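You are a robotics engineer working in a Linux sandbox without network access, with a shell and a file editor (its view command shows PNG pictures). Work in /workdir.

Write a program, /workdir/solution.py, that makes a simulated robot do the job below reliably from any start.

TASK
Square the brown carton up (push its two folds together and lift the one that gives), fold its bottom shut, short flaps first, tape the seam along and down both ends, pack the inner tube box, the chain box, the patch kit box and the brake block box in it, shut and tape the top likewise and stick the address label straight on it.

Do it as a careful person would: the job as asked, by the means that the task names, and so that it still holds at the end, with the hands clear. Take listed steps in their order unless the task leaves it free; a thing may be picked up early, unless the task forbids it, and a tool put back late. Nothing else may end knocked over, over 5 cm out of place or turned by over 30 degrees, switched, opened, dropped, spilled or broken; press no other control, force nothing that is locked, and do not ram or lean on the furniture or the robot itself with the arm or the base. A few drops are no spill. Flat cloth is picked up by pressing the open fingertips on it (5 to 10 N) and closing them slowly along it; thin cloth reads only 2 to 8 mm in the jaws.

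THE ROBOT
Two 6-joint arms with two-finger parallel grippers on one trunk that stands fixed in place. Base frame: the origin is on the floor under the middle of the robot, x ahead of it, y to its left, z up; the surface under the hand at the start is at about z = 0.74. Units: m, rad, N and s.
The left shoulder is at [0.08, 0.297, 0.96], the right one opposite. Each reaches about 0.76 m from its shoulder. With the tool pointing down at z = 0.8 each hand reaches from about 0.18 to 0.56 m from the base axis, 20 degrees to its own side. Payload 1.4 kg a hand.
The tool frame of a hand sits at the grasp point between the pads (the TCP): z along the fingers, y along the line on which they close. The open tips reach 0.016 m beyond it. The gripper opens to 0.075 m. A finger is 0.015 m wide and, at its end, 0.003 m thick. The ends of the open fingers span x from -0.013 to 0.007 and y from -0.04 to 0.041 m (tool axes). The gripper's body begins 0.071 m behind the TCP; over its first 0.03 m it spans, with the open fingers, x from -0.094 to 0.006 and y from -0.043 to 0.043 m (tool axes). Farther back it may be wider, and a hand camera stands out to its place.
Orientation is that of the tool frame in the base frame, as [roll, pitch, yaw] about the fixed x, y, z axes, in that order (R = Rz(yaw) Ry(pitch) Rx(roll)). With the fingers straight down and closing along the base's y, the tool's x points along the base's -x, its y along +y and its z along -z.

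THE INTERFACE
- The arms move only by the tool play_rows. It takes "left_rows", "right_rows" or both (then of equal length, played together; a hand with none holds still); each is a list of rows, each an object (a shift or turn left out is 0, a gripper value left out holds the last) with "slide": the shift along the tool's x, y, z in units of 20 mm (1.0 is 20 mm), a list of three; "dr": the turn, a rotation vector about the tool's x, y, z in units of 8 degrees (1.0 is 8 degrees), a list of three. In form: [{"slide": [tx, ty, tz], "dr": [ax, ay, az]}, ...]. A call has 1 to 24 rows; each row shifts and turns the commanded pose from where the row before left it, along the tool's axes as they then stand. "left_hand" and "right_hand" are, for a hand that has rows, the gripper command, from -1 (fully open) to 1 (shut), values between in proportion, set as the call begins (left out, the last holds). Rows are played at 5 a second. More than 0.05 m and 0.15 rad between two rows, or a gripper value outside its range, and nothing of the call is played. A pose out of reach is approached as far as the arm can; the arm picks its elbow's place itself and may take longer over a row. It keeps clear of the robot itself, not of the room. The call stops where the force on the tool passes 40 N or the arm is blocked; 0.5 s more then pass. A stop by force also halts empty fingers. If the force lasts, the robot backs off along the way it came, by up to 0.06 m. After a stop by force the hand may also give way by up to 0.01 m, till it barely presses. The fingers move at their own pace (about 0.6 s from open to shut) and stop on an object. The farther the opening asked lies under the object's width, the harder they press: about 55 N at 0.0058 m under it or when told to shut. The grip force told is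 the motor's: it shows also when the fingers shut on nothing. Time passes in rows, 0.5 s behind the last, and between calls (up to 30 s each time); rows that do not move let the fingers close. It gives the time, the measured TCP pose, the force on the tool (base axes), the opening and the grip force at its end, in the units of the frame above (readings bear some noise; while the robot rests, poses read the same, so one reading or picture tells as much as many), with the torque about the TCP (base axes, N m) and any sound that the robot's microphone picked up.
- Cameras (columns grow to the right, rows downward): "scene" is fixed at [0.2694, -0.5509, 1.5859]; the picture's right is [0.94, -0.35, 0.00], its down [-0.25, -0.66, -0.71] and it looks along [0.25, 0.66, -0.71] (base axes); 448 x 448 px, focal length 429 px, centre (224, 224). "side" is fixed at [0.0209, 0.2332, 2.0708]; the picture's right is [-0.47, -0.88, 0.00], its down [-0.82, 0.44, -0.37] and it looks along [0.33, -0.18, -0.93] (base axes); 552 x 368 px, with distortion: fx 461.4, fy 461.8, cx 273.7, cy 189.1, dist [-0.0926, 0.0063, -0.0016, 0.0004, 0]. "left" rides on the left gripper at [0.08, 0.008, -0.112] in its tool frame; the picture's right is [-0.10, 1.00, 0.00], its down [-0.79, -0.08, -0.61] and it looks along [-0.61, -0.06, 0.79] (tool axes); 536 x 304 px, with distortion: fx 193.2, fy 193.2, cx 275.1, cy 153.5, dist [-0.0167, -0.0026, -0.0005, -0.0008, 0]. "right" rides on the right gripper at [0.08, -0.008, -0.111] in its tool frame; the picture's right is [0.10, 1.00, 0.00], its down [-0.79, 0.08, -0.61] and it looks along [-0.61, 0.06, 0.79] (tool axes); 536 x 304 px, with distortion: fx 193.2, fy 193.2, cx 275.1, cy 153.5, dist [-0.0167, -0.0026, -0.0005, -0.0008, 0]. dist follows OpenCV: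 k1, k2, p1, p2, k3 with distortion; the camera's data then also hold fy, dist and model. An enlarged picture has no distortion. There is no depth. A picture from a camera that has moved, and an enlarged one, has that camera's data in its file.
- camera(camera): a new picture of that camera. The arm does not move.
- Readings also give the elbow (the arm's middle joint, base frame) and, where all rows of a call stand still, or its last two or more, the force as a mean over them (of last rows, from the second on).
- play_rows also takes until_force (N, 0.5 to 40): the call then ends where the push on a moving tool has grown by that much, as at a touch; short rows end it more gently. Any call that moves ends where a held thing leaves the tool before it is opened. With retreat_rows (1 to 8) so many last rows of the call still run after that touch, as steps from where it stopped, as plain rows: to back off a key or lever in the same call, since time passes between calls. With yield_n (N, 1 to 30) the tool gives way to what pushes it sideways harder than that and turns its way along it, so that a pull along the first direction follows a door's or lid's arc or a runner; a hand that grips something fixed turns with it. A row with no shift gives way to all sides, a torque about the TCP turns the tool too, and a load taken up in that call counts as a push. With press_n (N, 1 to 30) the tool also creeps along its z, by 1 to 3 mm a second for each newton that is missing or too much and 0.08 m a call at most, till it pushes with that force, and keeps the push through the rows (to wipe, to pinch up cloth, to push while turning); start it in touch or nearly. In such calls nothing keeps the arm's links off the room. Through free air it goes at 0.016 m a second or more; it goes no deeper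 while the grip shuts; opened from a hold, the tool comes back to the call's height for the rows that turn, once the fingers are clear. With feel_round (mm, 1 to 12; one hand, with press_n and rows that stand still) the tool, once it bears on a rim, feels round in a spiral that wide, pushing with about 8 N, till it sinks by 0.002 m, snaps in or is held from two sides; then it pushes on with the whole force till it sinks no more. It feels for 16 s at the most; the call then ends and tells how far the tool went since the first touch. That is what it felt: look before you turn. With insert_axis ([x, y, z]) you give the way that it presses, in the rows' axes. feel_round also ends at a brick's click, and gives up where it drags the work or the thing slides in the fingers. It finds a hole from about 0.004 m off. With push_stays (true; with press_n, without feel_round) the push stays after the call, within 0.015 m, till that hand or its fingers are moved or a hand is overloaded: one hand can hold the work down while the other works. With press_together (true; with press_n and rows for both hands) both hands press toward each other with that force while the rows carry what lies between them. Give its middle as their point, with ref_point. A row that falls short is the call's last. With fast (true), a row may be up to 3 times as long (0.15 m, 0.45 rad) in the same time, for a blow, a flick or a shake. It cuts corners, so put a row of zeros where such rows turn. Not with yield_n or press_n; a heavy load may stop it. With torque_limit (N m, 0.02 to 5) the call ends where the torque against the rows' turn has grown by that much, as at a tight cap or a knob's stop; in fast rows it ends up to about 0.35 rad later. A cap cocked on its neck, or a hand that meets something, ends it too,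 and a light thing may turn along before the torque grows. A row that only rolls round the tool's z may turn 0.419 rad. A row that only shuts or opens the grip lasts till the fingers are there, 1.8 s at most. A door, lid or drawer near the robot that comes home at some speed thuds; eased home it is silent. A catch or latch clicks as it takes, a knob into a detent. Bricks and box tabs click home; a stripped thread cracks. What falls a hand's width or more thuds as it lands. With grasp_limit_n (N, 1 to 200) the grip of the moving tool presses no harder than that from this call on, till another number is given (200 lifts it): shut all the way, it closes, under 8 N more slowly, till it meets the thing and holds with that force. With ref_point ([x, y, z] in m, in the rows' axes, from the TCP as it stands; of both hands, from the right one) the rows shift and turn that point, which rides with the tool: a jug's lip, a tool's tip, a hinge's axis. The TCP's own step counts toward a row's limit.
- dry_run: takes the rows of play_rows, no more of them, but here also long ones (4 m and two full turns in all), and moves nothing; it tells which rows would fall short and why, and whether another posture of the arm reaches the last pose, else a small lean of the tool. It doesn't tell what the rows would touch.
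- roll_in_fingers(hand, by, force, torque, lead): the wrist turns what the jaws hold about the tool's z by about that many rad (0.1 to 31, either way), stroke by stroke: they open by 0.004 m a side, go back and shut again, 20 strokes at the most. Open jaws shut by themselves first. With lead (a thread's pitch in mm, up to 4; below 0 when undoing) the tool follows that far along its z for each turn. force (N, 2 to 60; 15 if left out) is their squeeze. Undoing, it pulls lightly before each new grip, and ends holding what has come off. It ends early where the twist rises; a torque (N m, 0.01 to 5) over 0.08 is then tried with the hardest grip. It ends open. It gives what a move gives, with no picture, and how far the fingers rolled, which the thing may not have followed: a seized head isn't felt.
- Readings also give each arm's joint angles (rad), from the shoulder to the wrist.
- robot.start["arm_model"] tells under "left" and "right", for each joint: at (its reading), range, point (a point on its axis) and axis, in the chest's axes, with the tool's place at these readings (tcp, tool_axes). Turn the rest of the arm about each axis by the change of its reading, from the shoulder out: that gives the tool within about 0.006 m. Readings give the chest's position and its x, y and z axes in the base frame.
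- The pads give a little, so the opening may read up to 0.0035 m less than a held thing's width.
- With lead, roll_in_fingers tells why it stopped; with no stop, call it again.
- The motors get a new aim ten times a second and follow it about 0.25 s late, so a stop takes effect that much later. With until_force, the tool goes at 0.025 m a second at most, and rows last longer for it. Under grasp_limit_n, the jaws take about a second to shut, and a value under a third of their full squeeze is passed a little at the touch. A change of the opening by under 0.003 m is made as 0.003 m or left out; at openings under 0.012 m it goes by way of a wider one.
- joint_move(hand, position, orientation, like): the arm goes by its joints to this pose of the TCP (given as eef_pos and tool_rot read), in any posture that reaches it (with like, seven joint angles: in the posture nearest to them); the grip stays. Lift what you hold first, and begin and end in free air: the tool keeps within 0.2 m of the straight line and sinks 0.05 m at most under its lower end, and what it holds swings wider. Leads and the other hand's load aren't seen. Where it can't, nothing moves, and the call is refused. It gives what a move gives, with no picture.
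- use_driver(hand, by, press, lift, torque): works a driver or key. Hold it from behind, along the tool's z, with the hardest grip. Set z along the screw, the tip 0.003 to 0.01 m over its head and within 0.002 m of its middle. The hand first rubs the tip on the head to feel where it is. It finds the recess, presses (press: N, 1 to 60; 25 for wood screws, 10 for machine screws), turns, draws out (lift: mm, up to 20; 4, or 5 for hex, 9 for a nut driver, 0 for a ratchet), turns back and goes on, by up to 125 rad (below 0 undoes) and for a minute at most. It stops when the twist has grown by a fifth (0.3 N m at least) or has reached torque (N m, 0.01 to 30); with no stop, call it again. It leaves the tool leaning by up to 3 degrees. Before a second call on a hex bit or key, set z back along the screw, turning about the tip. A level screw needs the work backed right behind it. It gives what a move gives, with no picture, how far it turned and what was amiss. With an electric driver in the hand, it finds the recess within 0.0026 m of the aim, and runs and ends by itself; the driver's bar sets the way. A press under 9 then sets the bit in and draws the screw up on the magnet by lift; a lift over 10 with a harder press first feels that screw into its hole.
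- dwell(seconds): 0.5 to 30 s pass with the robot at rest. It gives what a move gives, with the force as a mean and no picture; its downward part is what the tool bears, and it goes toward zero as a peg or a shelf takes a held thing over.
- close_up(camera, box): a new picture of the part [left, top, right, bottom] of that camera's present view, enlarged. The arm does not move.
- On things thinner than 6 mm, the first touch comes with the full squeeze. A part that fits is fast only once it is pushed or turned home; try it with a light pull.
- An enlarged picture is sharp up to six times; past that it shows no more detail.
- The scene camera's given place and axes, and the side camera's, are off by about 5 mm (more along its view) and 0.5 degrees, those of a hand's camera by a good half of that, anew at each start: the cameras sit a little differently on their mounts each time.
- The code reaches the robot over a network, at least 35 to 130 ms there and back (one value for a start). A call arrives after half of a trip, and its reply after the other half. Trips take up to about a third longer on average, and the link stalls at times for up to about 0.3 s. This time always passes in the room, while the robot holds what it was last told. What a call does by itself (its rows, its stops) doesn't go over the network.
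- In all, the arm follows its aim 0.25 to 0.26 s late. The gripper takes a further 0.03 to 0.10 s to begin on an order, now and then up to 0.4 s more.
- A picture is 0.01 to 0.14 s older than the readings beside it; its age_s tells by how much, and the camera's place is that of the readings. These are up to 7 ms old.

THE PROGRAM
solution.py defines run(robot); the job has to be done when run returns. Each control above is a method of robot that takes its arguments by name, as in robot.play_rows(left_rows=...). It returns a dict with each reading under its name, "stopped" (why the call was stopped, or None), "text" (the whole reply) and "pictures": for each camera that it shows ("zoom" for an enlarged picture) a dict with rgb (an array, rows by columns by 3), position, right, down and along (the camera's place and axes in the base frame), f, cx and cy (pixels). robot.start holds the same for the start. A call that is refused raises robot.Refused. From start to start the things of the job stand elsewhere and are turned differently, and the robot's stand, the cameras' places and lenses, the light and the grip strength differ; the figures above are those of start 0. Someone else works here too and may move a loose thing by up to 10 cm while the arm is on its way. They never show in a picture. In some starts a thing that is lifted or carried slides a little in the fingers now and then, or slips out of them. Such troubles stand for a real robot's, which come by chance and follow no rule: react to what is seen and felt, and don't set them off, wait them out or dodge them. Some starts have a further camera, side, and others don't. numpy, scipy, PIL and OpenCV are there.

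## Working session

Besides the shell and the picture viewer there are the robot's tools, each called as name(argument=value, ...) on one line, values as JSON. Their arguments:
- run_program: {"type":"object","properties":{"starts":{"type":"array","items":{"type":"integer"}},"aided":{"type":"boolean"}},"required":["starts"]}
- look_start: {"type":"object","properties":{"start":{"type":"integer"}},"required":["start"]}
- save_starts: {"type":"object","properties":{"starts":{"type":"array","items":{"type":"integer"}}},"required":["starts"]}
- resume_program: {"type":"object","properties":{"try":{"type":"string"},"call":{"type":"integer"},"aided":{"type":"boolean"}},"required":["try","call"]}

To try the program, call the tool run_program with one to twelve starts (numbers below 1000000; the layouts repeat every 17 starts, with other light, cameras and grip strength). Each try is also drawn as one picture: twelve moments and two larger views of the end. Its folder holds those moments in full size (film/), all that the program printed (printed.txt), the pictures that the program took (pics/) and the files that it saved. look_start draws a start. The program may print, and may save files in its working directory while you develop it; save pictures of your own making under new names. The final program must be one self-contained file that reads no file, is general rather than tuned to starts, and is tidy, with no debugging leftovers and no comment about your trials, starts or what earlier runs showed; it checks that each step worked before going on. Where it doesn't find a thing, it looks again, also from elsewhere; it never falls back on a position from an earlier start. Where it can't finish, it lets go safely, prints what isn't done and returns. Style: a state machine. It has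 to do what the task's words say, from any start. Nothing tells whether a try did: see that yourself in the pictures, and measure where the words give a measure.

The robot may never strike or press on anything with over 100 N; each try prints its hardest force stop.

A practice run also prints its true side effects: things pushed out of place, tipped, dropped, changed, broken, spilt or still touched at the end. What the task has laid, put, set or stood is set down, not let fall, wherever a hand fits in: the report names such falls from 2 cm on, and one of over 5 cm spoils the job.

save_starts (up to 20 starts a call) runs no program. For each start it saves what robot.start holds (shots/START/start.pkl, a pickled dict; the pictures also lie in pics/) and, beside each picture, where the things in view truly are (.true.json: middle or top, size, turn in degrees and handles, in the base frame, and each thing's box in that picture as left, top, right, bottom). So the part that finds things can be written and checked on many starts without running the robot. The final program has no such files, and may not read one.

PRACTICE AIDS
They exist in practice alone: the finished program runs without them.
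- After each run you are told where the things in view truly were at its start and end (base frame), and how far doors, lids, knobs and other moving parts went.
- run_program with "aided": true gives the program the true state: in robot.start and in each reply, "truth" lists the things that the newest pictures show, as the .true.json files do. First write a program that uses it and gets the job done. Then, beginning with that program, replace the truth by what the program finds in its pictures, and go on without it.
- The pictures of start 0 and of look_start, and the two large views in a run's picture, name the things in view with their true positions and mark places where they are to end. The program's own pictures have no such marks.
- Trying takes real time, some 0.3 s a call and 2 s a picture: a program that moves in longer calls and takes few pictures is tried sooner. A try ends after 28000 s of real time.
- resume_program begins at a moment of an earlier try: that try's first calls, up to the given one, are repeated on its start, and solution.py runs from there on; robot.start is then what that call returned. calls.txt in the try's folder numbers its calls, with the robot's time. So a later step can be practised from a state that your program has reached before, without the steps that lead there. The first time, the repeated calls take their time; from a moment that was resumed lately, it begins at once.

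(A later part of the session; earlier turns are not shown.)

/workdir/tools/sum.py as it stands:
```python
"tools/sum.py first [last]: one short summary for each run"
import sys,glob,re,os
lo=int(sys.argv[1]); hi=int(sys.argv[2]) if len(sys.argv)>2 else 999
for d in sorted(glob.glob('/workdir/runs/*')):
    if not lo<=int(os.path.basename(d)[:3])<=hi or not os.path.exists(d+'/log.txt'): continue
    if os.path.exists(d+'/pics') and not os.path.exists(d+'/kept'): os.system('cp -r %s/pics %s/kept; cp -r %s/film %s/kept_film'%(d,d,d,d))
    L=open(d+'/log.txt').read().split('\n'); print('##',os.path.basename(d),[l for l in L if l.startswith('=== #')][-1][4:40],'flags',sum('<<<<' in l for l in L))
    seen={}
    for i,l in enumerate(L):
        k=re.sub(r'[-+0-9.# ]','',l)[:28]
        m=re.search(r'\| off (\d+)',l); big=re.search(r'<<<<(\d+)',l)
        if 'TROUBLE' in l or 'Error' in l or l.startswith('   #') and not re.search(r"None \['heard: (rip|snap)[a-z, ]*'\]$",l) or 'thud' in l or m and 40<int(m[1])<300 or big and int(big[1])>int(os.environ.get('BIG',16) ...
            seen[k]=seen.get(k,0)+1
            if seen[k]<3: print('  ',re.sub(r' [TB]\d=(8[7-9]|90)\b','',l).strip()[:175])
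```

run_program(starts=[152,156,157,158,160,161,162,163,165,166], aided=true)

```text
start 152: the program ran to its end; ended at 197 s after 110 calls; force stops 0; side effects: spares gun is still touched; picture: runs/134_start152/film.png
truly, at the start (base frame, m): brown carton middle [0.449, -0.021, 0.742], turned -65.0 degrees; inner tube box middle [0.378, 0.254, 0.761], turned 150.0 degrees; brown carton inside top [0.409, -0.04, 0.823], turned -65.0 degrees; chain box middle [0.381, 0.375, 0.755], turned 108.0 degrees; patch kit box middle [0.529, 0.236, 0.752], turned -152.0 degrees; brake block box middle [0.656, 0.364, 0.755], turned 73.0 degrees; address label middle [0.687, 0.215, 0.815], turned -97.0 degrees; brown carton left bottom flap middle [0.357, -0.031, 0.748], turned to 0.0 degrees (shut 90.0, open 0.0); brown carton front bottom flap middle [0.367, -0.06, 0.742], turned to 0.0 degrees (shut 90.0, open 0.0); brown carton left wall middle [0.436, 0.007, 0.748], turned to 2.0 degrees (shut 90.0, open 0.0); brown carton back bottom flap middle [0.435, -0.204, 0.751], turned to 0.0 degrees (shut 90.0, open 0.0); brown carton left top flap middle [0.515, 0.044, 0.748], turned to 0.0 degrees (shut 90.0, open 0.0); brown carton right bottom flap middle [0.451, -0.23, 0.745], turned to -0.0 degrees (shut 90.0, open 0.0); brown carton front top flap middle [0.532, 0.018, 0.742], turned to 0.0 degrees (shut 90.0, open 0.0); brown carton back wall middle [0.517, -0.165, 0.751], turned to 178.0 degrees (shut 90.0, open 0.0); brown carton right wall middle [0.53, -0.193, 0.745], turned to 2.0 degrees (shut 90.0, open 0.0)
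truly, at the end (base frame, m): inner tube box middle [0.378, 0.254, 0.761], turned 150.0 degrees; brown carton inside top [0.409, -0.04, 0.823], turned -65.0 degrees; chain box middle [0.381, 0.375, 0.755], turned 108.0 degrees; patch kit box middle [0.529, 0.236, 0.752], turned -152.0 degrees; brake block box middle [0.656, 0.364, 0.755], turned 73.0 degrees; address label middle [0.687, 0.215, 0.815], turned -97.0 degrees; red tape gun middle [0.467, -0.378, 0.795], turned 15.0 degrees; brown carton back bottom flap middle [0.435, -0.204, 0.751], turned to 0.0 degrees (shut 90.0, open 0.0); brown carton back wall middle [0.517, -0.165, 0.751], turned to 178.0 degrees (shut 90.0, open 0.0); brown carton back top flap middle [0.6, -0.126, 0.751], turned to 0.0 degrees (shut 90.0, open 0.0); brown carton front bottom flap middle [0.367, -0.06, 0.742], turned to 0.0 degrees (shut 90.0, open 0.0); brown carton left bottom flap middle [0.357, -0.031, 0.748], turned to 0.0 degrees (shut 90.0, open 0.0); brown carton left wall middle [0.436, 0.007, 0.748], turned to 2.0 degrees (shut 90.0, open 0.0)
truly, parts that move: brown carton left bottom flap turns from 90 (shut) to 0 (open) degrees: 0 at the start, 0 to 0 on the way, 0 at the end; brown carton front bottom flap turns from 90 (shut) to 0 (open) degrees: 0 at the start, 0 to 0 on the way, 0 at the end; brown carton left wall turns from 90 (shut) to 0 (open) degrees: 2 at the start, 2 to 2 on the way, 2 at the end; brown carton back bottom flap turns from 90 (shut) to 0 (open) degrees: 0 at the start, 0 to 0 on the way, 0 at the end; brown carton left top flap turns from 90 (shut) to 0 (open) degrees: 0 at the start, 0 to 0 on the way, 0 at the end; brown carton right bottom flap turns from 90 (shut) to 0 (open) degrees: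 -0 at the start, -0 to -0 on the way, -0 at the end; brown carton front top flap turns from 90 (shut) to 0 (open) degrees: 0 at the start, 0 to 0 on the way, 0 at the end; brown carton back wall turns from 90 (shut) to 0 (open) degrees: 178 at the start, 178 to 178 on the way, 178 at the end
lay_gun_ready: no posture serves to put the gun down
take_stock: no posture serves to put the gun down
take_stock: no posture serves to put the gun down
take_stock: no posture serves to put the gun down
take_stock: no posture serves to put the gun down
take_stock: no posture serves to put the gun down
take_stock: no posture serves to put the gun down
take_stock: no posture serves to put the gun down

start 156: the program ran to its end; ended at 1469 s after 959 calls; force stops 0; side effects: none; picture: runs/134_start156/film.png
truly, at the start (base frame, m): brown carton middle [0.45, -0.09, 0.742], turned -90.0 degrees; inner tube box middle [0.461, 0.283, 0.761], turned -176.0 degrees; brown carton inside top [0.405, -0.09, 0.823], turned -90.0 degrees; chain box middle [0.363, 0.169, 0.755], turned -29.0 degrees; patch kit box middle [0.5, 0.062, 0.752], turned 15.0 degrees; brake block box middle [0.51, 0.15, 0.755], turned -72.0 degrees; address label middle [0.625, 0.14, 0.815], turned -90.0 degrees; brown carton left bottom flap middle [0.363, -0.06, 0.748], turned to 0.0 degrees (shut 90.0, open 0.0); brown carton front bottom flap middle [0.359, -0.09, 0.742], turned to 0.0 degrees (shut 90.0, open 0.0); brown carton back bottom flap middle [0.359, -0.25, 0.751], turned to 0.0 degrees (shut 90.0, open 0.0); brown carton left wall middle [0.45, -0.06, 0.748], turned to 2.0 degrees (shut 90.0, open 0.0); brown carton right bottom flap middle [0.362, -0.28,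 0.745], turned to -0.0 degrees (shut 90.0, open 0.0); brown carton back wall middle [0.45, -0.25, 0.751], turned to 178.0 degrees (shut 90.0, open 0.0); brown carton right wall middle [0.45, -0.28, 0.745], turned to 2.0 degrees (shut 90.0, open 0.0); brown carton left top flap middle [0.537, -0.06, 0.748], turned to 0.0 degrees (shut 90.0, open 0.0); brown carton front top flap middle [0.541, -0.09, 0.742], turned to 0.0 degrees (shut 90.0, open 0.0)
truly, at the end (base frame, m): brown carton middle [0.481, -0.116, 0.792], turned -94.0 degrees; inner tube box middle [0.393, -0.166, 0.768], turned 87.0 degrees; brown carton inside top [0.399, -0.11, 0.748], turned -94.0 degrees; chain box middle [0.406, -0.052, 0.762], turned 85.0 degrees; patch kit box middle [0.393, -0.173, 0.801], turned -93.0 degrees; brake block box middle [0.403, -0.052, 0.792], turned -94.0 degrees; address label middle [0.366, -0.116, 0.845], turned 176.0 degrees; brown carton right top flap middle [0.392, -0.183, 0.839], turned to 90.0 degrees (shut 90.0, open 0.0); brown carton back top flap middle [0.358, -0.112, 0.843], turned to 90.2 degrees (shut 90.0, open 0.0); brown carton right wall middle [0.39, -0.224, 0.792], turned to 88.2 degrees (shut 90.0, open 0.0); brown carton front top flap middle [0.44, -0.113, 0.843], turned to 90.2 degrees (shut 90.0, open 0.0); brown carton back wall middle [0.317, -0.109, 0.792], turned to 91.8 degrees (shut 90.0, open 0.0); brown carton left top flap middle [0.405, -0.042, 0.839], turned to 90.0 degrees (shut 90.0, open 0.0)
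truly, parts that move: brown carton left bottom flap turns from 90 (shut) to 0 (open) degrees: 0 at the start, 0 to 117.7 on the way, 89.7 at the end; brown carton front bottom flap turns from 90 (shut) to 0 (open) degrees: 0 at the start, 0 to 90.3 on the way, 90 at the end; brown carton back bottom flap turns from 90 (shut) to 0 (open) degrees: 0 at the start, -2.5 to 90.3 on the way, 90 at the end; brown carton left wall turns from 90 (shut) to 0 (open) degrees: 2 at the start, 2 to 135 on the way, 88.2 at the end; brown carton right bottom flap turns from 90 (shut) to 0 (open) degrees: -0 at the start, -2.5 to 112.6 on the way, 89.7 at the end; brown carton back wall turns from 90 (shut) to 0 (open) degrees: 178 at the start, 45 to 178 on the way, 91.8 at the end; brown carton right wall turns from 90 (shut) to 0 (open) degrees: 2 at the start, 2 to 135 on the way, 88.2 at the end; brown carton left top flap turns from 90 (shut) to 0 (open) degrees: 0 at the start, 0 to 108.8 on the way, 90 at the end
Done.

start 157: the program ran to its end; ended at 1637 s after 1045 calls; force stops 0; side effects: none; picture: runs/134_start157/film.png
truly, at the start (base frame, m): brown carton middle [0.39, -0.052, 0.742], turned -80.0 degrees; inner tube box middle [0.29, 0.131, 0.761], turned 22.0 degrees; brown carton inside top [0.346, -0.06, 0.824], turned -80.0 degrees; chain box middle [0.621, 0.273, 0.755], turned 168.0 degrees; patch kit box middle [0.411, 0.269, 0.752], turned 179.0 degrees; brake block box middle [0.377, 0.363, 0.755], turned -77.0 degrees; address label middle [0.612, 0.159, 0.815], turned -88.0 degrees; brown carton left bottom flap middle [0.298, -0.038, 0.748], turned to 0.0 degrees (shut 90.0, open 0.0); brown carton front bottom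 flap middle [0.3, -0.069, 0.742], turned to 0.0 degrees (shut 90.0, open 0.0); brown carton left wall middle [0.385, -0.023, 0.748], turned to 2.0 degrees (shut 90.0, open 0.0); brown carton back bottom flap middle [0.329, -0.226, 0.751], turned to 0.0 degrees (shut 90.0, open 0.0); brown carton back wall middle [0.418, -0.21, 0.751], turned to 178.0 degrees (shut 90.0, open 0.0); brown carton left top flap middle [0.471, -0.007, 0.748], turned to 0.0 degrees (shut 90.0, open 0.0); brown carton right bottom flap middle [0.338, -0.255, 0.745], turned to -0.0 degrees (shut 90.0, open 0.0); brown carton front top flap middle [0.48, -0.036, 0.742], turned to 0.0 degrees (shut 90.0, open 0.0); brown carton back top flap middle [0.508, -0.193, 0.751], turned to 0.0 degrees (shut 90.0, open 0.0)
truly, at the end (base frame, m): brown carton middle [0.482, -0.088, 0.792], turned -90.0 degrees; inner tube box middle [0.401, -0.135, 0.768], turned 91.0 degrees; chain box middle [0.401, -0.029, 0.762], turned 89.0 degrees; brake block box middle [0.401, -0.032, 0.792], turned 90.0 degrees; address label middle [0.358, -0.102, 0.845], turned -180.0 degrees; brown carton right top flap middle [0.399, -0.162, 0.839], turned to 90.0 degrees (shut 90.0, open 0.0); brown carton back top flap middle [0.359, -0.093, 0.843], turned to 90.3 degrees (shut 90.0, open 0.0); brown carton right wall middle [0.4, -0.202, 0.792], turned to 88.5 degrees (shut 90.0, open 0.0); brown carton front top flap middle [0.441, -0.088, 0.843], turned to 90.2 degrees (shut 90.0, open 0.0)
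truly, parts that move: brown carton left bottom flap turns from 90 (shut) to 0 (open) degrees: 0 at the start, 0 to 116 on the way, 89.7 at the end; brown carton front bottom flap turns from 90 (shut) to 0 (open) degrees: 0 at the start, -1.5 to 90.3 on the way, 90 at the end; brown carton left wall turns from 90 (shut) to 0 (open) degrees: 2 at the start, 2 to 135 on the way, 88.5 at the end; brown carton back bottom flap turns from 90 (shut) to 0 (open) degrees: 0 at the start, -1.5 to 90.3 on the way, 90 at the end; brown carton back wall turns from 90 (shut) to 0 (open) degrees: 178 at the start, 45 to 178 on the way, 91.5 at the end; brown carton left top flap turns from 90 (shut) to 0 (open) degrees: 0 at the start, 0 to 109.5 on the way, 90 at the end; brown carton right bottom flap turns from 90 (shut) to 0 (open) degrees: -0 at the start, -4.6 to 110.7 on the way, 89.7 at the end; brown carton front top flap turns from 90 (shut) to 0 (open) degrees: 0 at the start, -3.7 to 90.3 on the way, 90.2 at the end
tape_far_end: a move was cut short: left hand out of reach, approached as far as the arm can: row 9 (row 9: the arm would meet the other arm; short by
tape: a move was cut short: stopped in row 5 (right hand): the held thing left the tool; the commanded pose is now the measured one
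Done.

start 158: the program ran to its end; ended at 1413 s after 941 calls; force stops 0; side effects: none; picture: runs/134_start158/film.png
truly, at the start (base frame, m): brown carton middle [0.415, -0.051, 0.742], turned -88.0 degrees; inner tube box middle [0.331, 0.156, 0.761], turned -46.0 degrees; brown carton inside top [0.371, -0.052, 0.823], turned -88.0 degrees; chain box middle [0.324, 0.282, 0.755], turned 25.0 degrees; patch kit box middle [0.446, 0.122, 0.752], turned -42.0 degrees; brake block box middle [0.469, 0.213, 0.755], turned -114.0 degrees; address label middle [0.585, 0.239, 0.815], turned -120.0 degrees; brown carton left bottom flap middle [0.327, -0.024, 0.748], turned to 0.0 degrees (shut 90.0, open 0.0); brown carton front bottom flap middle [0.324, -0.054, 0.742], turned to 0.0 degrees (shut 90.0, open 0.0); brown carton left wall middle [0.414, -0.021, 0.748], turned to 2.0 degrees (shut 90.0, open 0.0); brown carton back bottom flap middle [0.33, -0.214, 0.751], turned to 0.0 degrees (shut 90.0, open 0.0); brown carton back wall middle [0.422, -0.21, 0.751], turned to 178.0 degrees (shut 90.0, open 0.0); brown carton right bottom flap middle [0.335, -0.244, 0.745], turned to -0.0 degrees (shut 90.0, open 0.0); brown carton left top flap middle [0.501, -0.017, 0.748], turned to 0.0 degrees (shut 90.0, open 0.0); brown carton front top flap middle [0.507, -0.047, 0.742], turned to 0.0 degrees (shut 90.0, open 0.0); brown carton right wall middle [0.423, -0.241, 0.745], turned to 2.0 degrees (shut 90.0, open 0.0)
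truly, at the end (base frame, m): brown carton middle [0.48, -0.091, 0.792], turned -92.0 degrees; inner tube box middle [0.396, -0.141, 0.768], turned -92.0 degrees; brown carton inside top [0.398, -0.088, 0.748], turned -92.0 degrees; chain box middle [0.401, -0.029, 0.762], turned 87.0 degrees; patch kit box middle [0.396, -0.143, 0.801], turned -92.0 degrees; brake block box middle [0.401, -0.033, 0.792], turned 87.0 degrees; address label middle [0.354, -0.094, 0.845], turned 176.0 degrees; brown carton right top flap middle [0.394, -0.161, 0.839], turned to 90.0 degrees (shut 90.0, open 0.0); brown carton back top flap middle [0.357, -0.091, 0.843], turned to 90.3 degrees (shut 90.0, open 0.0); brown carton right wall middle [0.394, -0.202, 0.792], turned to 88.4 degrees (shut 90.0, open 0.0); brown carton front top flap middle [0.439, -0.09, 0.843], turned to 90.2 degrees (shut 90.0, open 0.0)
truly, parts that move: brown carton left bottom flap turns from 90 (shut) to 0 (open) degrees: 0 at the start, 0 to 113.2 on the way, 89.7 at the end; brown carton front bottom flap turns from 90 (shut) to 0 (open) degrees: 0 at the start, -2.2 to 90.3 on the way, 90 at the end; brown carton left wall turns from 90 (shut) to 0 (open) degrees: 2 at the start, 2 to 135 on the way, 88.4 at the end; brown carton back bottom flap turns from 90 (shut) to 0 (open) degrees: 0 at the start, -1.5 to 90.3 on the way, 90 at the end; brown carton back wall turns from 90 (shut) to 0 (open) degrees: 178 at the start, 45 to 178 on the way, 91.6 at the end; brown carton right bottom flap turns from 90 (shut) to 0 (open) degrees: -0 at the start, -4.2 to 110.5 on the way, 89.7 at the end; brown carton left top flap turns from 90 (shut) to 0 (open) degrees: 0 at the start, -1.5 to 110.6 on the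 way, 90 at the end; brown carton front top flap turns from 90 (shut) to 0 (open) degrees: 0 at the start, -1.7 to 90.3 on the way, 90.2 at the end
Done.

start 160: the program ran to its end; ended at 1456 s after 943 calls; force stops 0; side effects: none; picture: runs/134_start160/film.png
truly, at the start (base frame, m): brown carton middle [0.493, -0.073, 0.742], turned -73.0 degrees; inner tube box middle [0.381, 0.166, 0.761], turned -51.0 degrees; brown carton inside top [0.45, -0.086, 0.823], turned -73.0 degrees; chain box middle [0.415, 0.295, 0.755], turned 63.0 degrees; patch kit box middle [0.601, 0.179, 0.752], turned 151.0 degrees; brake block box middle [0.617, 0.287, 0.755], turned 61.0 degrees; address label middle [0.704, 0.212, 0.815], turned -88.0 degrees; brown carton left bottom flap middle [0.4, -0.069, 0.748], turned to 0.0 degrees (shut 90.0, open 0.0); brown carton front bottom flap middle [0.405, -0.099, 0.742], turned to 0.0 degrees (shut 90.0, open 0.0); brown carton left wall middle [0.484, -0.044, 0.748], turned to 2.0 degrees (shut 90.0, open 0.0); brown carton back bottom flap middle [0.451, -0.252, 0.751], turned to 0.0 degrees (shut 90.0, open 0.0); brown carton left top flap middle [0.568, -0.019, 0.748], turned to 0.0 degrees (shut 90.0, open 0.0); brown carton right bottom flap middle [0.463, -0.28, 0.745], turned to -0.0 degrees (shut 90.0, open 0.0); brown carton back wall middle [0.538, -0.226, 0.751], turned to 178.0 degrees (shut 90.0, open 0.0); brown carton front top flap middle [0.58, -0.047, 0.742], turned to 0.0 degrees (shut 90.0, open 0.0); brown carton right wall middle [0.547, -0.255, 0.745], turned to 2.0 degrees (shut 90.0, open 0.0)
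truly, at the end (base frame, m): brown carton middle [0.486, -0.088, 0.792], turned -91.0 degrees; inner tube box middle [0.403, -0.143, 0.768], turned -91.0 degrees; brown carton inside top [0.404, -0.087, 0.748], turned -91.0 degrees; chain box middle [0.407, -0.029, 0.762], turned 88.0 degrees; patch kit box middle [0.403, -0.15, 0.801], turned 89.0 degrees; brake block box middle [0.407, -0.032, 0.792], turned 88.0 degrees; address label middle [0.37, -0.097, 0.845], turned 179.0 degrees; brown carton right top flap middle [0.402, -0.161, 0.839], turned to 90.0 degrees (shut 90.0, open 0.0); brown carton back top flap middle [0.363, -0.092, 0.843], turned to 90.3 degrees (shut 90.0, open 0.0); brown carton right wall middle [0.402, -0.202, 0.792], turned to 88.0 degrees (shut 90.0, open 0.0); brown carton front top flap middle [0.445, -0.088, 0.843], turned to 90.2 degrees (shut 90.0, open 0.0)
truly, parts that move: brown carton left bottom flap turns from 90 (shut) to 0 (open) degrees: 0 at the start, -6.8 to 115.8 on the way, 89.7 at the end; brown carton front bottom flap turns from 90 (shut) to 0 (open) degrees: 0 at the start, 0 to 90.3 on the way, 90 at the end; brown carton left wall turns from 90 (shut) to 0 (open) degrees: 2 at the start, 2 to 135 on the way, 88 at the end; brown carton back bottom flap turns from 90 (shut) to 0 (open) degrees: 0 at the start, -3.9 to 90.3 on the way, 90 at the end; brown carton left top flap turns from 90 (shut) to 0 (open) degrees: 0 at the start, -0.7 to 109.5 on the way, 90 at the end; brown carton right bottom flap turns from 90 (shut) to 0 (open) degrees: -0 at the start, -4.1 to 116 on the way, 89.7 at the end; brown carton back wall turns from 90 (shut) to 0 (open) degrees: 178 at the start, 45 to 178 on the way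, 92 at the end; brown carton front top flap turns from 90 (shut) to 0 (open) degrees: 0 at the start, -2.4 to 90.3 on the way, 90.2 at the end
Done.

start 161: the program ran to its end; ended at 1526 s after 1015 calls; force stops 0; side effects: none; picture: runs/134_start161/film.png
truly, at the start (base frame, m): brown carton middle [0.4, -0.04, 0.742], turned -90.0 degrees; inner tube box middle [0.32, 0.155, 0.761], turned 2.0 degrees; brown carton inside top [0.355, -0.04, 0.823], turned -90.0 degrees; chain box middle [0.34, 0.314, 0.755], turned 165.0 degrees; patch kit box middle [0.45, 0.15, 0.752], turned -93.0 degrees; brake block box middle [0.573, 0.039, 0.755], turned -144.0 degrees; address label middle [0.575, 0.19, 0.815], turned -90.0 degrees; brown carton left bottom flap middle [0.313, -0.01, 0.748], turned to 0.0 degrees (shut 90.0, open 0.0); brown carton front bottom flap middle [0.309, -0.04, 0.742], turned to 0.0 degrees (shut 90.0, open 0.0); brown carton left wall middle [0.4, -0.01, 0.748], turned to 2.0 degrees (shut 90.0, open 0.0); brown carton back bottom flap middle [0.309, -0.2, 0.751], turned to 0.0 degrees (shut 90.0, open 0.0); brown carton back wall middle [0.4, -0.2, 0.751], turned to 178.0 degrees (shut 90.0, open 0.0); brown carton left top flap middle [0.487, -0.01, 0.748], turned to 0.0 degrees (shut 90.0, open 0.0); brown carton front top flap middle [0.491, -0.04, 0.742], turned to 0.0 degrees (shut 90.0, open 0.0); label feeder middle [0.601, 0.19, 0.777], turned -90.0 degrees; brown carton back top flap middle [0.491, -0.2, 0.751], turned to 0.0 degrees (shut 90.0, open 0.0)
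truly, at the end (base frame, m): brown carton middle [0.48, -0.093, 0.792], turned -92.0 degrees; inner tube box middle [0.391, -0.137, 0.768], turned 88.0 degrees; brown carton inside top [0.398, -0.09, 0.748], turned -92.0 degrees; chain box middle [0.399, -0.03, 0.762], turned -93.0 degrees; brake block box middle [0.4, -0.034, 0.792], turned 86.0 degrees; address label middle [0.359, -0.097, 0.846], turned 179.0 degrees; brown carton right top flap middle [0.395, -0.164, 0.839], turned to 90.0 degrees (shut 90.0, open 0.0); brown carton back top flap middle [0.357, -0.093, 0.843], turned to 90.2 degrees (shut 90.0, open 0.0); brown carton right wall middle [0.395, -0.204, 0.792], turned to 88.4 degrees (shut 90.0, open 0.0); brown carton front top flap middle [0.439, -0.092, 0.843], turned to 90.2 degrees (shut 90.0, open 0.0)
truly, parts that move: brown carton left bottom flap turns from 90 (shut) to 0 (open) degrees: 0 at the start, -0.3 to 111.8 on the way, 89.7 at the end; brown carton front bottom flap turns from 90 (shut) to 0 (open) degrees: 0 at the start, -2.3 to 90.3 on the way, 90 at the end; brown carton left wall turns from 90 (shut) to 0 (open) degrees: 2 at the start, 2 to 135 on the way, 88.4 at the end; brown carton back bottom flap turns from 90 (shut) to 0 (open) degrees: 0 at the start, 0 to 90.3 on the way, 90 at the end; brown carton back wall turns from 90 (shut) to 0 (open) degrees: 178 at the start, 45 to 178 on the way, 91.6 at the end; brown carton left top flap turns from 90 (shut) to 0 (open) degrees: 0 at the start, 0 to 108 on the way, 90 at the end; brown carton front top flap turns from 90 (shut) to 0 (open) degrees: 0 at the start, -0.9 to 90.3 on the way, 90.2 at the end; brown carton back top flap turns from 90 (shut) to 0 (open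) degrees: 0 at the start, 0 to 90.3 on the way, 90.2 at the end
Done.

start 162: the program ran to its end; ended at 1440 s after 949 calls; force stops 0; side effects: none; picture: runs/134_start162/film.png
truly, at the start (base frame, m): brown carton middle [0.471, -0.118, 0.742], turned -71.0 degrees; inner tube box middle [0.377, 0.124, 0.761], turned 0.0 degrees; brown carton inside top [0.429, -0.133, 0.823], turned -71.0 degrees; chain box middle [0.375, 0.28, 0.755], turned 84.0 degrees; patch kit box middle [0.514, 0.212, 0.752], turned -20.0 degrees; brake block box middle [0.479, 0.097, 0.755], turned -176.0 degrees; address label middle [0.632, 0.19, 0.815], turned -67.0 degrees; brown carton left bottom flap middle [0.379, -0.118, 0.748], turned to 0.0 degrees (shut 90.0, open 0.0); brown carton front bottom flap middle [0.385, -0.148, 0.742], turned to 0.0 degrees (shut 90.0, open 0.0); brown carton left wall middle [0.461, -0.09, 0.748], turned to 2.0 degrees (shut 90.0, open 0.0); brown carton left top flap middle [0.544, -0.061, 0.748], turned to 0.0 degrees (shut 90.0, open 0.0); brown carton back bottom flap middle [0.437, -0.299, 0.751], turned to 0.0 degrees (shut 90.0, open 0.0); brown carton front top flap middle [0.557, -0.088, 0.742], turned to 0.0 degrees (shut 90.0, open 0.0); brown carton back wall middle [0.523, -0.269, 0.751], turned to 178.0 degrees (shut 90.0, open 0.0); label feeder middle [0.656, 0.2, 0.777], turned -67.0 degrees; brown carton back top flap middle [0.609, -0.24, 0.751], turned to 0.0 degrees (shut 90.0, open 0.0)
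truly, at the end (base frame, m): brown carton middle [0.486, -0.082, 0.792], turned -91.0 degrees; inner tube box middle [0.401, -0.132, 0.768], turned -91.0 degrees; brown carton inside top [0.404, -0.081, 0.748], turned -91.0 degrees; chain box middle [0.408, -0.02, 0.762], turned -91.0 degrees; patch kit box middle [0.402, -0.14, 0.801], turned -90.0 degrees; brake block box middle [0.407, -0.024, 0.792], turned -91.0 degrees; address label middle [0.357, -0.095, 0.845], turned 179.0 degrees; brown carton right top flap middle [0.402, -0.154, 0.839], turned to 90.0 degrees (shut 90.0, open 0.0); brown carton back top flap middle [0.363, -0.084, 0.843], turned to 90.3 degrees (shut 90.0, open 0.0); brown carton right wall middle [0.403, -0.194, 0.792], turned to 88.7 degrees (shut 90.0, open 0.0); brown carton front top flap middle [0.445, -0.081, 0.843], turned to 90.2 degrees (shut 90.0, open 0.0)
truly, parts that move: brown carton left bottom flap turns from 90 (shut) to 0 (open) degrees: 0 at the start, -4.4 to 115.4 on the way, 89.7 at the end; brown carton front bottom flap turns from 90 (shut) to 0 (open) degrees: 0 at the start, 0 to 90.3 on the way, 90 at the end; brown carton left wall turns from 90 (shut) to 0 (open) degrees: 2 at the start, 2 to 135 on the way, 88.7 at the end; brown carton left top flap turns from 90 (shut) to 0 (open) degrees: 0 at the start, -2.9 to 111.2 on the way, 90 at the end; brown carton back bottom flap turns from 90 (shut) to 0 (open) degrees: 0 at the start, -2 to 90.3 on the way, 90 at the end; brown carton front top flap turns from 90 (shut) to 0 (open) degrees: 0 at the start, -1.6 to 90.3 on the way, 90.2 at the end; brown carton back wall turns from 90 (shut) to 0 (open) degrees: 178 at the start, 45 to 178 on the way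, 91.3 at the end; brown carton back top flap turns from 90 (shut) to 0 (open) degrees: 0 at the start, 0 to 90.3 on the way, 90.3 at the end
Done.

start 163: the program ran to its end; ended at 1449 s after 985 calls; force stops 0; side effects: none; picture: runs/134_start163/film.png
truly, at the start (base frame, m): brown carton middle [0.288, -0.08, 0.742], turned -76.0 degrees; inner tube box middle [0.262, 0.168, 0.761], turned -89.0 degrees; brown carton inside top [0.245, -0.091, 0.823], turned -76.0 degrees; chain box middle [0.236, 0.305, 0.755], turned -55.0 degrees; patch kit box middle [0.407, 0.226, 0.752], turned 143.0 degrees; brake block box middle [0.432, 0.349, 0.755], turned 50.0 degrees; address label middle [0.521, 0.244, 0.815], turned -90.0 degrees; brown carton left wall middle [0.281, -0.051, 0.748], turned to 2.0 degrees (shut 90.0, open 0.0); brown carton left bottom flap middle [0.196, -0.072, 0.748], turned to 0.0 degrees (shut 90.0, open 0.0); brown carton left top flap middle [0.366, -0.029, 0.748], turned to 0.0 degrees (shut 90.0, open 0.0); brown carton front bottom flap middle [0.2, -0.102, 0.742], turned to 0.0 degrees (shut 90.0, open 0.0); brown carton front top flap middle [0.377, -0.057, 0.742], turned to 0.0 degrees (shut 90.0, open 0.0); brown carton back wall middle [0.328, -0.235, 0.751], turned to 178.0 degrees (shut 90.0, open 0.0); brown carton back bottom flap middle [0.24, -0.257, 0.751], turned to 0.0 degrees (shut 90.0, open 0.0); brown carton back top flap middle [0.417, -0.212, 0.751], turned to 0.0 degrees (shut 90.0, open 0.0); brown carton right wall middle [0.336, -0.264, 0.745], turned to 2.0 degrees (shut 90.0, open 0.0)
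truly, at the end (base frame, m): brown carton middle [0.48, -0.091, 0.792], turned -90.0 degrees; inner tube box middle [0.401, -0.144, 0.768], turned -88.0 degrees; chain box middle [0.401, -0.037, 0.762], turned 89.0 degrees; patch kit box middle [0.401, -0.153, 0.801], turned 91.0 degrees; address label middle [0.36, -0.102, 0.846], turned -179.0 degrees; brown carton right top flap middle [0.397, -0.164, 0.839], turned to 89.9 degrees (shut 90.0, open 0.0); brown carton back top flap middle [0.357, -0.094, 0.843], turned to 90.2 degrees (shut 90.0, open 0.0); brown carton right wall middle [0.397, -0.204, 0.792], turned to 88.7 degrees (shut 90.0, open 0.0); brown carton front top flap middle [0.439, -0.091, 0.843], turned to 90.2 degrees (shut 90.0, open 0.0)
truly, parts that move: brown carton left wall turns from 90 (shut) to 0 (open) degrees: 2 at the start, 2 to 135 on the way, 88.7 at the end; brown carton left bottom flap turns from 90 (shut) to 0 (open) degrees: 0 at the start, -2.3 to 113.3 on the way, 89.7 at the end; brown carton left top flap turns from 90 (shut) to 0 (open) degrees: 0 at the start, -1.5 to 110.8 on the way, 89.9 at the end; brown carton front bottom flap turns from 90 (shut) to 0 (open) degrees: 0 at the start, -1.3 to 90.3 on the way, 90 at the end; brown carton front top flap turns from 90 (shut) to 0 (open) degrees: 0 at the start, -1.1 to 90.3 on the way, 90.2 at the end; brown carton back wall turns from 90 (shut) to 0 (open) degrees: 178 at the start, 45 to 178 on the way, 91.3 at the end; brown carton back bottom flap turns from 90 (shut) to 0 (open) degrees: 0 at the start, -0.1 to 90.3 on the way, 90 at the end; brown carton back top flap turns from 90 (shut) to 0 (open) degrees: 0 at the start, -0.5 to 90.3 on the way, 90.2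 at the end
Done.

start 165: the program ran to its end; ended at 1096 s after 578 calls; force stops 10, the hardest at 70 N; side effects: spares carton left bottom is still touched; spares carton right bottom is still touched; picture: runs/134_start165/film.png
truly, at the start (base frame, m): brown carton middle [0.414, -0.019, 0.742], turned -79.0 degrees; inner tube box middle [0.356, 0.189, 0.761], turned 35.0 degrees; brown carton inside top [0.37, -0.027, 0.823], turned -79.0 degrees; chain box middle [0.266, 0.328, 0.755], turned -77.0 degrees; patch kit box middle [0.407, 0.366, 0.752], turned 91.0 degrees; brake block box middle [0.556, 0.13, 0.755], turned -95.0 degrees; address label middle [0.507, 0.254, 0.815], turned -69.0 degrees; brown carton left bottom flap middle [0.322, -0.005, 0.748], turned to 0.0 degrees (shut 90.0, open 0.0); brown carton front bottom flap middle [0.324, -0.036, 0.742], turned to 0.0 degrees (shut 90.0, open 0.0); brown carton back bottom flap middle [0.353, -0.193, 0.751], turned to 0.0 degrees (shut 90.0, open 0.0); brown carton left wall middle [0.408, 0.011, 0.748], turned to 2.0 degrees (shut 90.0, open 0.0); label feeder middle [0.531, 0.264, 0.777], turned -69.0 degrees; brown carton right bottom flap middle [0.362, -0.222, 0.745], turned to -0.0 degrees (shut 90.0, open 0.0); brown carton back wall middle [0.443, -0.176, 0.751], turned to 178.0 degrees (shut 90.0, open 0.0); brown carton right wall middle [0.448, -0.206, 0.745], turned to 2.0 degrees (shut 90.0, open 0.0); brown carton left top flap middle [0.494, 0.027, 0.748], turned to 0.0 degrees (shut 90.0, open 0.0)
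truly, at the end (base frame, m): brown carton middle [0.378, -0.092, 0.871], turned -91.0 degrees; inner tube box middle [0.356, 0.189, 0.761], turned 35.0 degrees; brown carton inside top [0.461, -0.093, 0.914], turned -91.0 degrees; chain box middle [0.266, 0.328, 0.755], turned -77.0 degrees; patch kit box middle [0.407, 0.366, 0.752], turned 91.0 degrees; brake block box middle [0.556, 0.13, 0.755], turned -95.0 degrees; address label middle [0.507, 0.254, 0.815], turned -69.0 degrees; brown carton right bottom flap middle [0.46, -0.212, 0.957], turned to 1.2 degrees (shut 90.0, open 0.0); brown carton left bottom flap middle [0.462, 0.009, 0.957], turned to 3.1 degrees (shut 90.0, open 0.0); brown carton right wall middle [0.458, -0.213, 0.87], turned to 84.3 degrees (shut 90.0, open 0.0); brown carton left wall middle [0.461, 0.011, 0.87], turned to 84.3 degrees (shut 90.0, open 0.0); brown carton front bottom flap middle [0.381, -0.092, 0.963], turned to 0.7 degrees (shut 90.0, open 0.0); brown carton back bottom flap middle [0.534, -0.11, 0.958], turned to 12.1 degrees (shut 90.0, open 0.0); brown carton back wall middle [0.541, -0.11, 0.868], turned to 95.7 degrees (shut 90.0, open 0.0); brown carton right top flap middle [0.456, -0.213, 0.782], turned to 0.1 degrees (shut 90.0, open 0.0); brown carton left top flap middle [0.459, 0.012, 0.782], turned to -1.3 degrees (shut 90.0, open 0.0)
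truly, parts that move: brown carton left bottom flap turns from 90 (shut) to 0 (open) degrees: 0 at the start, -5.1 to 3.4 on the way, 3.1 at the end; brown carton front bottom flap turns from 90 (shut) to 0 (open) degrees: 0 at the start, 0 to 4.7 on the way, 0.7 at the end; brown carton back bottom flap turns from 90 (shut) to 0 (open) degrees: 0 at the start, 0 to 31.7 on the way, 12.1 at the end; brown carton left wall turns from 90 (shut) to 0 (open) degrees: 2 at the start, 2 to 135 on the way, 84.3 at the end; brown carton right bottom flap turns from 90 (shut) to 0 (open) degrees: -0 at the start, -5.1 to 2.4 on the way, 1.2 at the end; brown carton back wall turns from 90 (shut) to 0 (open) degrees: 178 at the start, 45 to 178 on the way, 95.7 at the end; brown carton right wall turns from 90 (shut) to 0 (open) degrees: 2 at the start, 2 to 135 on the way, 84.3 at the end; brown carton left top flap turns from 90 (shut) to 0 (open) degrees: 0 at the start, -1.4 to 0 on the way, -1.3 at the end
square_up: a move was cut short: stopped in row 12 (right hand): the force on the tool passed its limit at 45 N (the readings are from after the stop)
fold_short_flaps: a move was cut short: stopped in row 12 (left hand): the force on the tool passed its limit at 48 N (the readings are from after the
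fold_short_flaps: a move was cut short: stopped in row 11 (right hand): the force on the tool passed its limit at 43 N (the readings are from after th
fold_short_flaps: a move was cut short: stopped in row 16 (right hand): the force on the tool passed its limit at 44 N (the readings are from after th
fold_short_flaps: a move was cut short: stopped in row 12 (left hand): the force on the tool passed its limit at 49 N (the readings are from after the
fold_short_flaps: a move was cut short: stopped in row 14 (right hand): the force on the tool passed its limit at 45 N (the readings are from after th
fold_short_flaps: a move was cut short: stopped in row 12 (left hand): the force on the tool passed its limit at 48 N (the readings are from after the
fold_short_flaps: a move was cut short: stopped in row 11 (right hand): the force on the tool passed its limit at 45 N (the readings are from after th

start 166: the program ran to its end; ended at 1061 s after 521 calls; force stops 2, the hardest at 45 N; side effects: none; picture: runs/134_start166/film.png
truly, at the start (base frame, m): brown carton middle [0.251, -0.009, 0.742], turned -85.0 degrees; inner tube box middle [0.255, 0.173, 0.761], turned 6.0 degrees; brown carton inside top [0.206, -0.013, 0.823], turned -85.0 degrees; chain box middle [0.253, 0.266, 0.755], turned 4.0 degrees; patch kit box middle [0.441, 0.356, 0.752], turned 10.0 degrees; brake block box middle [0.352, 0.261, 0.755], turned 90.0 degrees; address label middle [0.489, 0.179, 0.815], turned -77.0 degrees; brown carton left wall middle [0.248, 0.021, 0.748], turned to 2.0 degrees (shut 90.0, open 0.0); brown carton left top flap middle [0.335, 0.03, 0.748], turned to 0.0 degrees (shut 90.0, open 0.0); brown carton front top flap middle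 [0.342, 0.0, 0.742], turned to 0.0 degrees (shut 90.0, open 0.0); brown carton left bottom flap middle [0.161, 0.013, 0.748], turned to 0.0 degrees (shut 90.0, open 0.0); brown carton front bottom flap middle [0.16, -0.017, 0.742], turned to 0.0 degrees (shut 90.0, open 0.0); brown carton back wall middle [0.266, -0.168, 0.751], turned to 178.0 degrees (shut 90.0, open 0.0); brown carton back top flap middle [0.357, -0.159, 0.751], turned to 0.0 degrees (shut 90.0, open 0.0); brown carton back bottom flap middle [0.175, -0.176, 0.751], turned to 0.0 degrees (shut 90.0, open 0.0); label feeder middle [0.514, 0.185, 0.777], turned -77.0 degrees
truly, at the end (base frame, m): brown carton middle [0.321, -0.067, 0.742], turned -73.0 degrees; inner tube box middle [0.255, 0.173, 0.761], turned 6.0 degrees; brown carton inside top [0.278, -0.08, 0.823], turned -73.0 degrees; chain box middle [0.253, 0.266, 0.755], turned 4.0 degrees; patch kit box middle [0.441, 0.356, 0.752], turned 10.0 degrees; brake block box middle [0.352, 0.261, 0.755], turned 90.0 degrees; address label middle [0.489, 0.179, 0.815], turned -77.0 degrees; brown carton back bottom flap middle [0.256, -0.167, 0.886], turned to 0.0 degrees (shut 90.0, open 0.0); brown carton back wall middle [0.343, -0.14, 0.886], turned to 118.6 degrees (shut 90.0, open 0.0); brown carton right bottom flap middle [0.282, -0.236, 0.813], turned to 0.0 degrees (shut 90.0, open 0.0); brown carton back top flap middle [0.43, -0.112, 0.886], turned to 0.1 degrees (shut 90.0, open 0.0); brown carton right wall middle [0.365, -0.21, 0.813], turned to 61.4 degrees (shut 90.0, open 0.0); brown carton right top flap middle [0.449, -0.184, 0.813], turned to 0.0 degrees (shut 90.0, open 0.0)
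truly, parts that move: brown carton left wall turns from 90 (shut) to 0 (open) degrees: 2 at the start, 2 to 135 on the way, 61.4 at the end; brown carton left top flap turns from 90 (shut) to 0 (open) degrees: 0 at the start, 0 to 0 on the way, -0 at the end; brown carton front top flap turns from 90 (shut) to 0 (open) degrees: 0 at the start, 0 to 0.3 on the way, 0.3 at the end; brown carton left bottom flap turns from 90 (shut) to 0 (open) degrees: 0 at the start, 0 to 0 on the way, -0 at the end; brown carton front bottom flap turns from 90 (shut) to 0 (open) degrees: 0 at the start, 0 to 0.8 on the way, 0.8 at the end; brown carton back wall turns from 90 (shut) to 0 (open) degrees: 178 at the start, 45 to 178 on the way, 118.6 at the end; brown carton back top flap turns from 90 (shut) to 0 (open) degrees: 0 at the start, 0 to 0.1 on the way, 0.1 at the end; brown carton back bottom flap turns from 90 (shut) to 0 (open) degrees: 0 at the start, 0 to 0 on the way, 0 at the end
square_up: a move was cut short: stopped in row 12 (right hand): the force on the tool passed its limit at 42 N (the readings are from after the stop)
stand_up: no posture serves to turn the carton
square_up: the left arm has no free way
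square_up: the left arm has no free way
square_up: the left arm has no free way
square_up: the left arm has no free way
square_up: the left arm has no free way
square_up: the left arm has no free way
```

```bash
cd /workdir; ls; ls src; wc -l src/*; python3 tools/sum.py 134 2>&1 | cut -c1-220 | tail -60
```

```text
__pycache__
exp
pics
runs
shots
solution.py
src
src_094
src_104
src_107
src_110
src_111
src_115
src_117
src_118
src_125
src_130
src_131
src_132
src_133
src_134
start0
tools
view
00_head.py
10_arm.py
20_things.py
30_plan.py
35_holds.py
40_motion.py
50_vision.py
55_eyes.py
60_steps.py
    93 src/00_head.py
   162 src/10_arm.py
   263 src/20_things.py
   186 src/30_plan.py
   578 src/35_holds.py
   211 src/40_motion.py
   240 src/50_vision.py
   401 src/55_eyes.py
   838 src/60_steps.py
  2972 total
## 134_start152 #108 take_stock t=195 cpu=48  flags 4
   #68 take_in label [0.678 0.208 0.815] -8 | off 43 slrl 5.31/0.36 2s -9 -7 +0 yaw-0.8 <<<<12
   TROUBLE no posture serves to put the gun down #88 ['lay_gun_ready:2387', 'move_gun:2381', 'put_down:2319', 'best_of:649']
   TROUBLE no posture serves to put the gun down #98 ['take_stock:2200', 'let_go:2353', 'put_down:2319', 'best_of:649']
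## 134_start156 #956 finish t=1464 cpu=211  flags 8
   #506 take_box chain box [0.363 0.203 0.755] 32 | off 89 sr 0.41/0.07 0s -4 +4 +0 yaw+4.7 <<<<13
## 134_start157 #1042 finish t=1631 cpu=169  flags 6
   #343 None ['left hand out of reach, approached as far as the arm can: row 9 (row 9: the arm would meet the other arm; short by 0.004 m and 0.0 rad)']
   TROUBLE a move was cut short: left hand out of reach, approached as far as the arm can: row 9 (row 9: the arm would meet the other arm; short by 0.004 m and 0.0 rad) #345 ['ta
   #654 take_box brake block box [0.304 0.347 0.755] -75 | off 73 sl 2.61/0.25 0s -0 +5 +0 yaw-0.4
   #826 stopped in row 5 (right hand): the held thing left the tool; the commanded pose is now the measured one []
   TROUBLE a move was cut short: stopped in row 5 (right hand): the held thing left the tool; the commanded pose is now the measured one #828 ['tape:2735', 'move:1408']
## 134_start158 #938 finish t=1408 cpu=155  flags 8
   #68 take_in label [0.579 0.245 0.815] 150 | off 287 slrl 6.32/0.03 2s -6 +6 +0 yaw+0.0 <<<<8
## 134_start160 #940 finish t=1451 cpu=151  flags 13
## 134_start161 #1012 finish t=1521 cpu=168  flags 6
   #656 None ["left hand out of reach, approached as far as the arm can: row 1 (row 1: the arm can't take that pose from this posture; short by 0.0 m and 0.052 rad)"]
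## 134_start162 #946 finish t=1435 cpu=154  flags 6
## 134_start163 #982 finish t=1444 cpu=169  flags 19
   #218 None ["left hand out of reach, approached as far as the arm can: row 1 (row 1: the arm can't take that pose from this posture; short by 0.0 m and 0.07 rad)"]
   #524 take_box chain box [0.328 0.27  0.755] 89 | off 85 sr 1.52/0.17 0s +0 +6 +0 yaw+0.4
   #561 None ["right hand out of reach, approached as far as the arm can: row 1 (row 1: the arm can't take that pose from this posture; short by 0.0 m and 0.052 rad)"]
   #661 take_box brake block box [0.281 0.208 0.755] 96 | off 10 sr 1.19/0.16 0s -3 +8 +0 yaw+6.6 <<<<18
## 134_start165 #560 fold_short_flaps t=1066 cpu=183 flags 19
   #166 stopped in row 12 (right hand): the force on the tool passed its limit at 45 N (the readings are from after the stop); the commanded pose is now the measured one []
   TROUBLE a move was cut short: stopped in row 12 (right hand): the force on the tool passed its limit at 45 N (the readings are from after the stop); the commanded pose is now 
   #186 stopped in row 8 (right hand): the force on the tool passed its limit at 70 N (the readings are from after the stop); the commanded pose is now the measured one []
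   #187 REFUSED it found no way there; nothing moved ['shoot_from', 'travel', 'move', 'hold_still', 'command'] {'hand': 'right', 'position': [0.37440000000000007, -0.104699999999
   #197 take_stock carton 0.383 -0.152 0.819 u87 z0.00 th69 B1=13 B2=-2 | off 54 lslr 23.27/1.13 6s -1 +24 +4 yaw+4.1 th+14 B1-13 B2+3 <<<<30
   #259 stopped in row 12 (left hand): the force on the tool passed its limit at 48 N (the readings are from after the stop); the commanded pose is now the measured one []
   TROUBLE a move was cut short: stopped in row 12 (left hand): the force on the tool passed its limit at 48 N (the readings are from after the stop); the commanded pose is now t
   #414 stopped in row 12 (left hand): the force on the tool passed its limit at 49 N (the readings are from after the stop); the commanded pose is now the measured one []
## 134_start166 #521 square_up t=1061 cpu=181  flags 6
   #153 squeeze_folds carton 0.380 -0.136 0.765 u93 z0.00 th15  | off 24 slr 6.10/0.21 3s -9 -3 +10 yaw+1.9 th-4  <<<<17
   #174 stopped in row 12 (right hand): the force on the tool passed its limit at 42 N (the readings are from after the stop); the commanded pose is now the measured one []
   TROUBLE a move was cut short: stopped in row 12 (right hand): the force on the tool passed its limit at 42 N (the readings are from after the stop); the commanded pose is now 
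   #194 stopped in row 8 (right hand): the force on the tool passed its limit at 45 N (the readings are from after the stop); the commanded pose is now the measured one []
   #205 take_stock carton 0.336 -0.118 0.811 u110 z-0.00 th57  | off 48 lslr 24.78/1.54 6s +43 +14 +13 yaw-16.6 th+35  <<<<72
   #205 take_stock patch kit box [0.438 0.36  0.752] 24 | off 28 lslr 1.25/0.02 0s -1 +4 +0 yaw+13.9 <<<<25
   #239 carry carton 0.330 -0.104 0.814 u107 z0.00 th61  | off 73 slr 6.81/0.06 3s +2 +0 -0 yaw-0.3 th+0
   TROUBLE no posture serves to turn the carton #239 ['stand_up:2569', 'carry:2516', 'approach:2265', 'plan:2513', 'best_of:649']
   #291 take_stock patch kit box [0.437 0.362 0.752] 19 | off 10 lslr 2.57/0.31 0s -2 +6 +0 yaw+9.3 <<<<20
   TROUBLE the left arm has no free way #291 ['square_up:2493', 'slide_flat:2432', 'approach:2267', 'travel:1483', 'route:1472']
   TROUBLE the left arm has no free way #337 ['square_up:2493', 'slide_flat:2432', 'approach:2267', 'travel:1483', 'route:1472']
```

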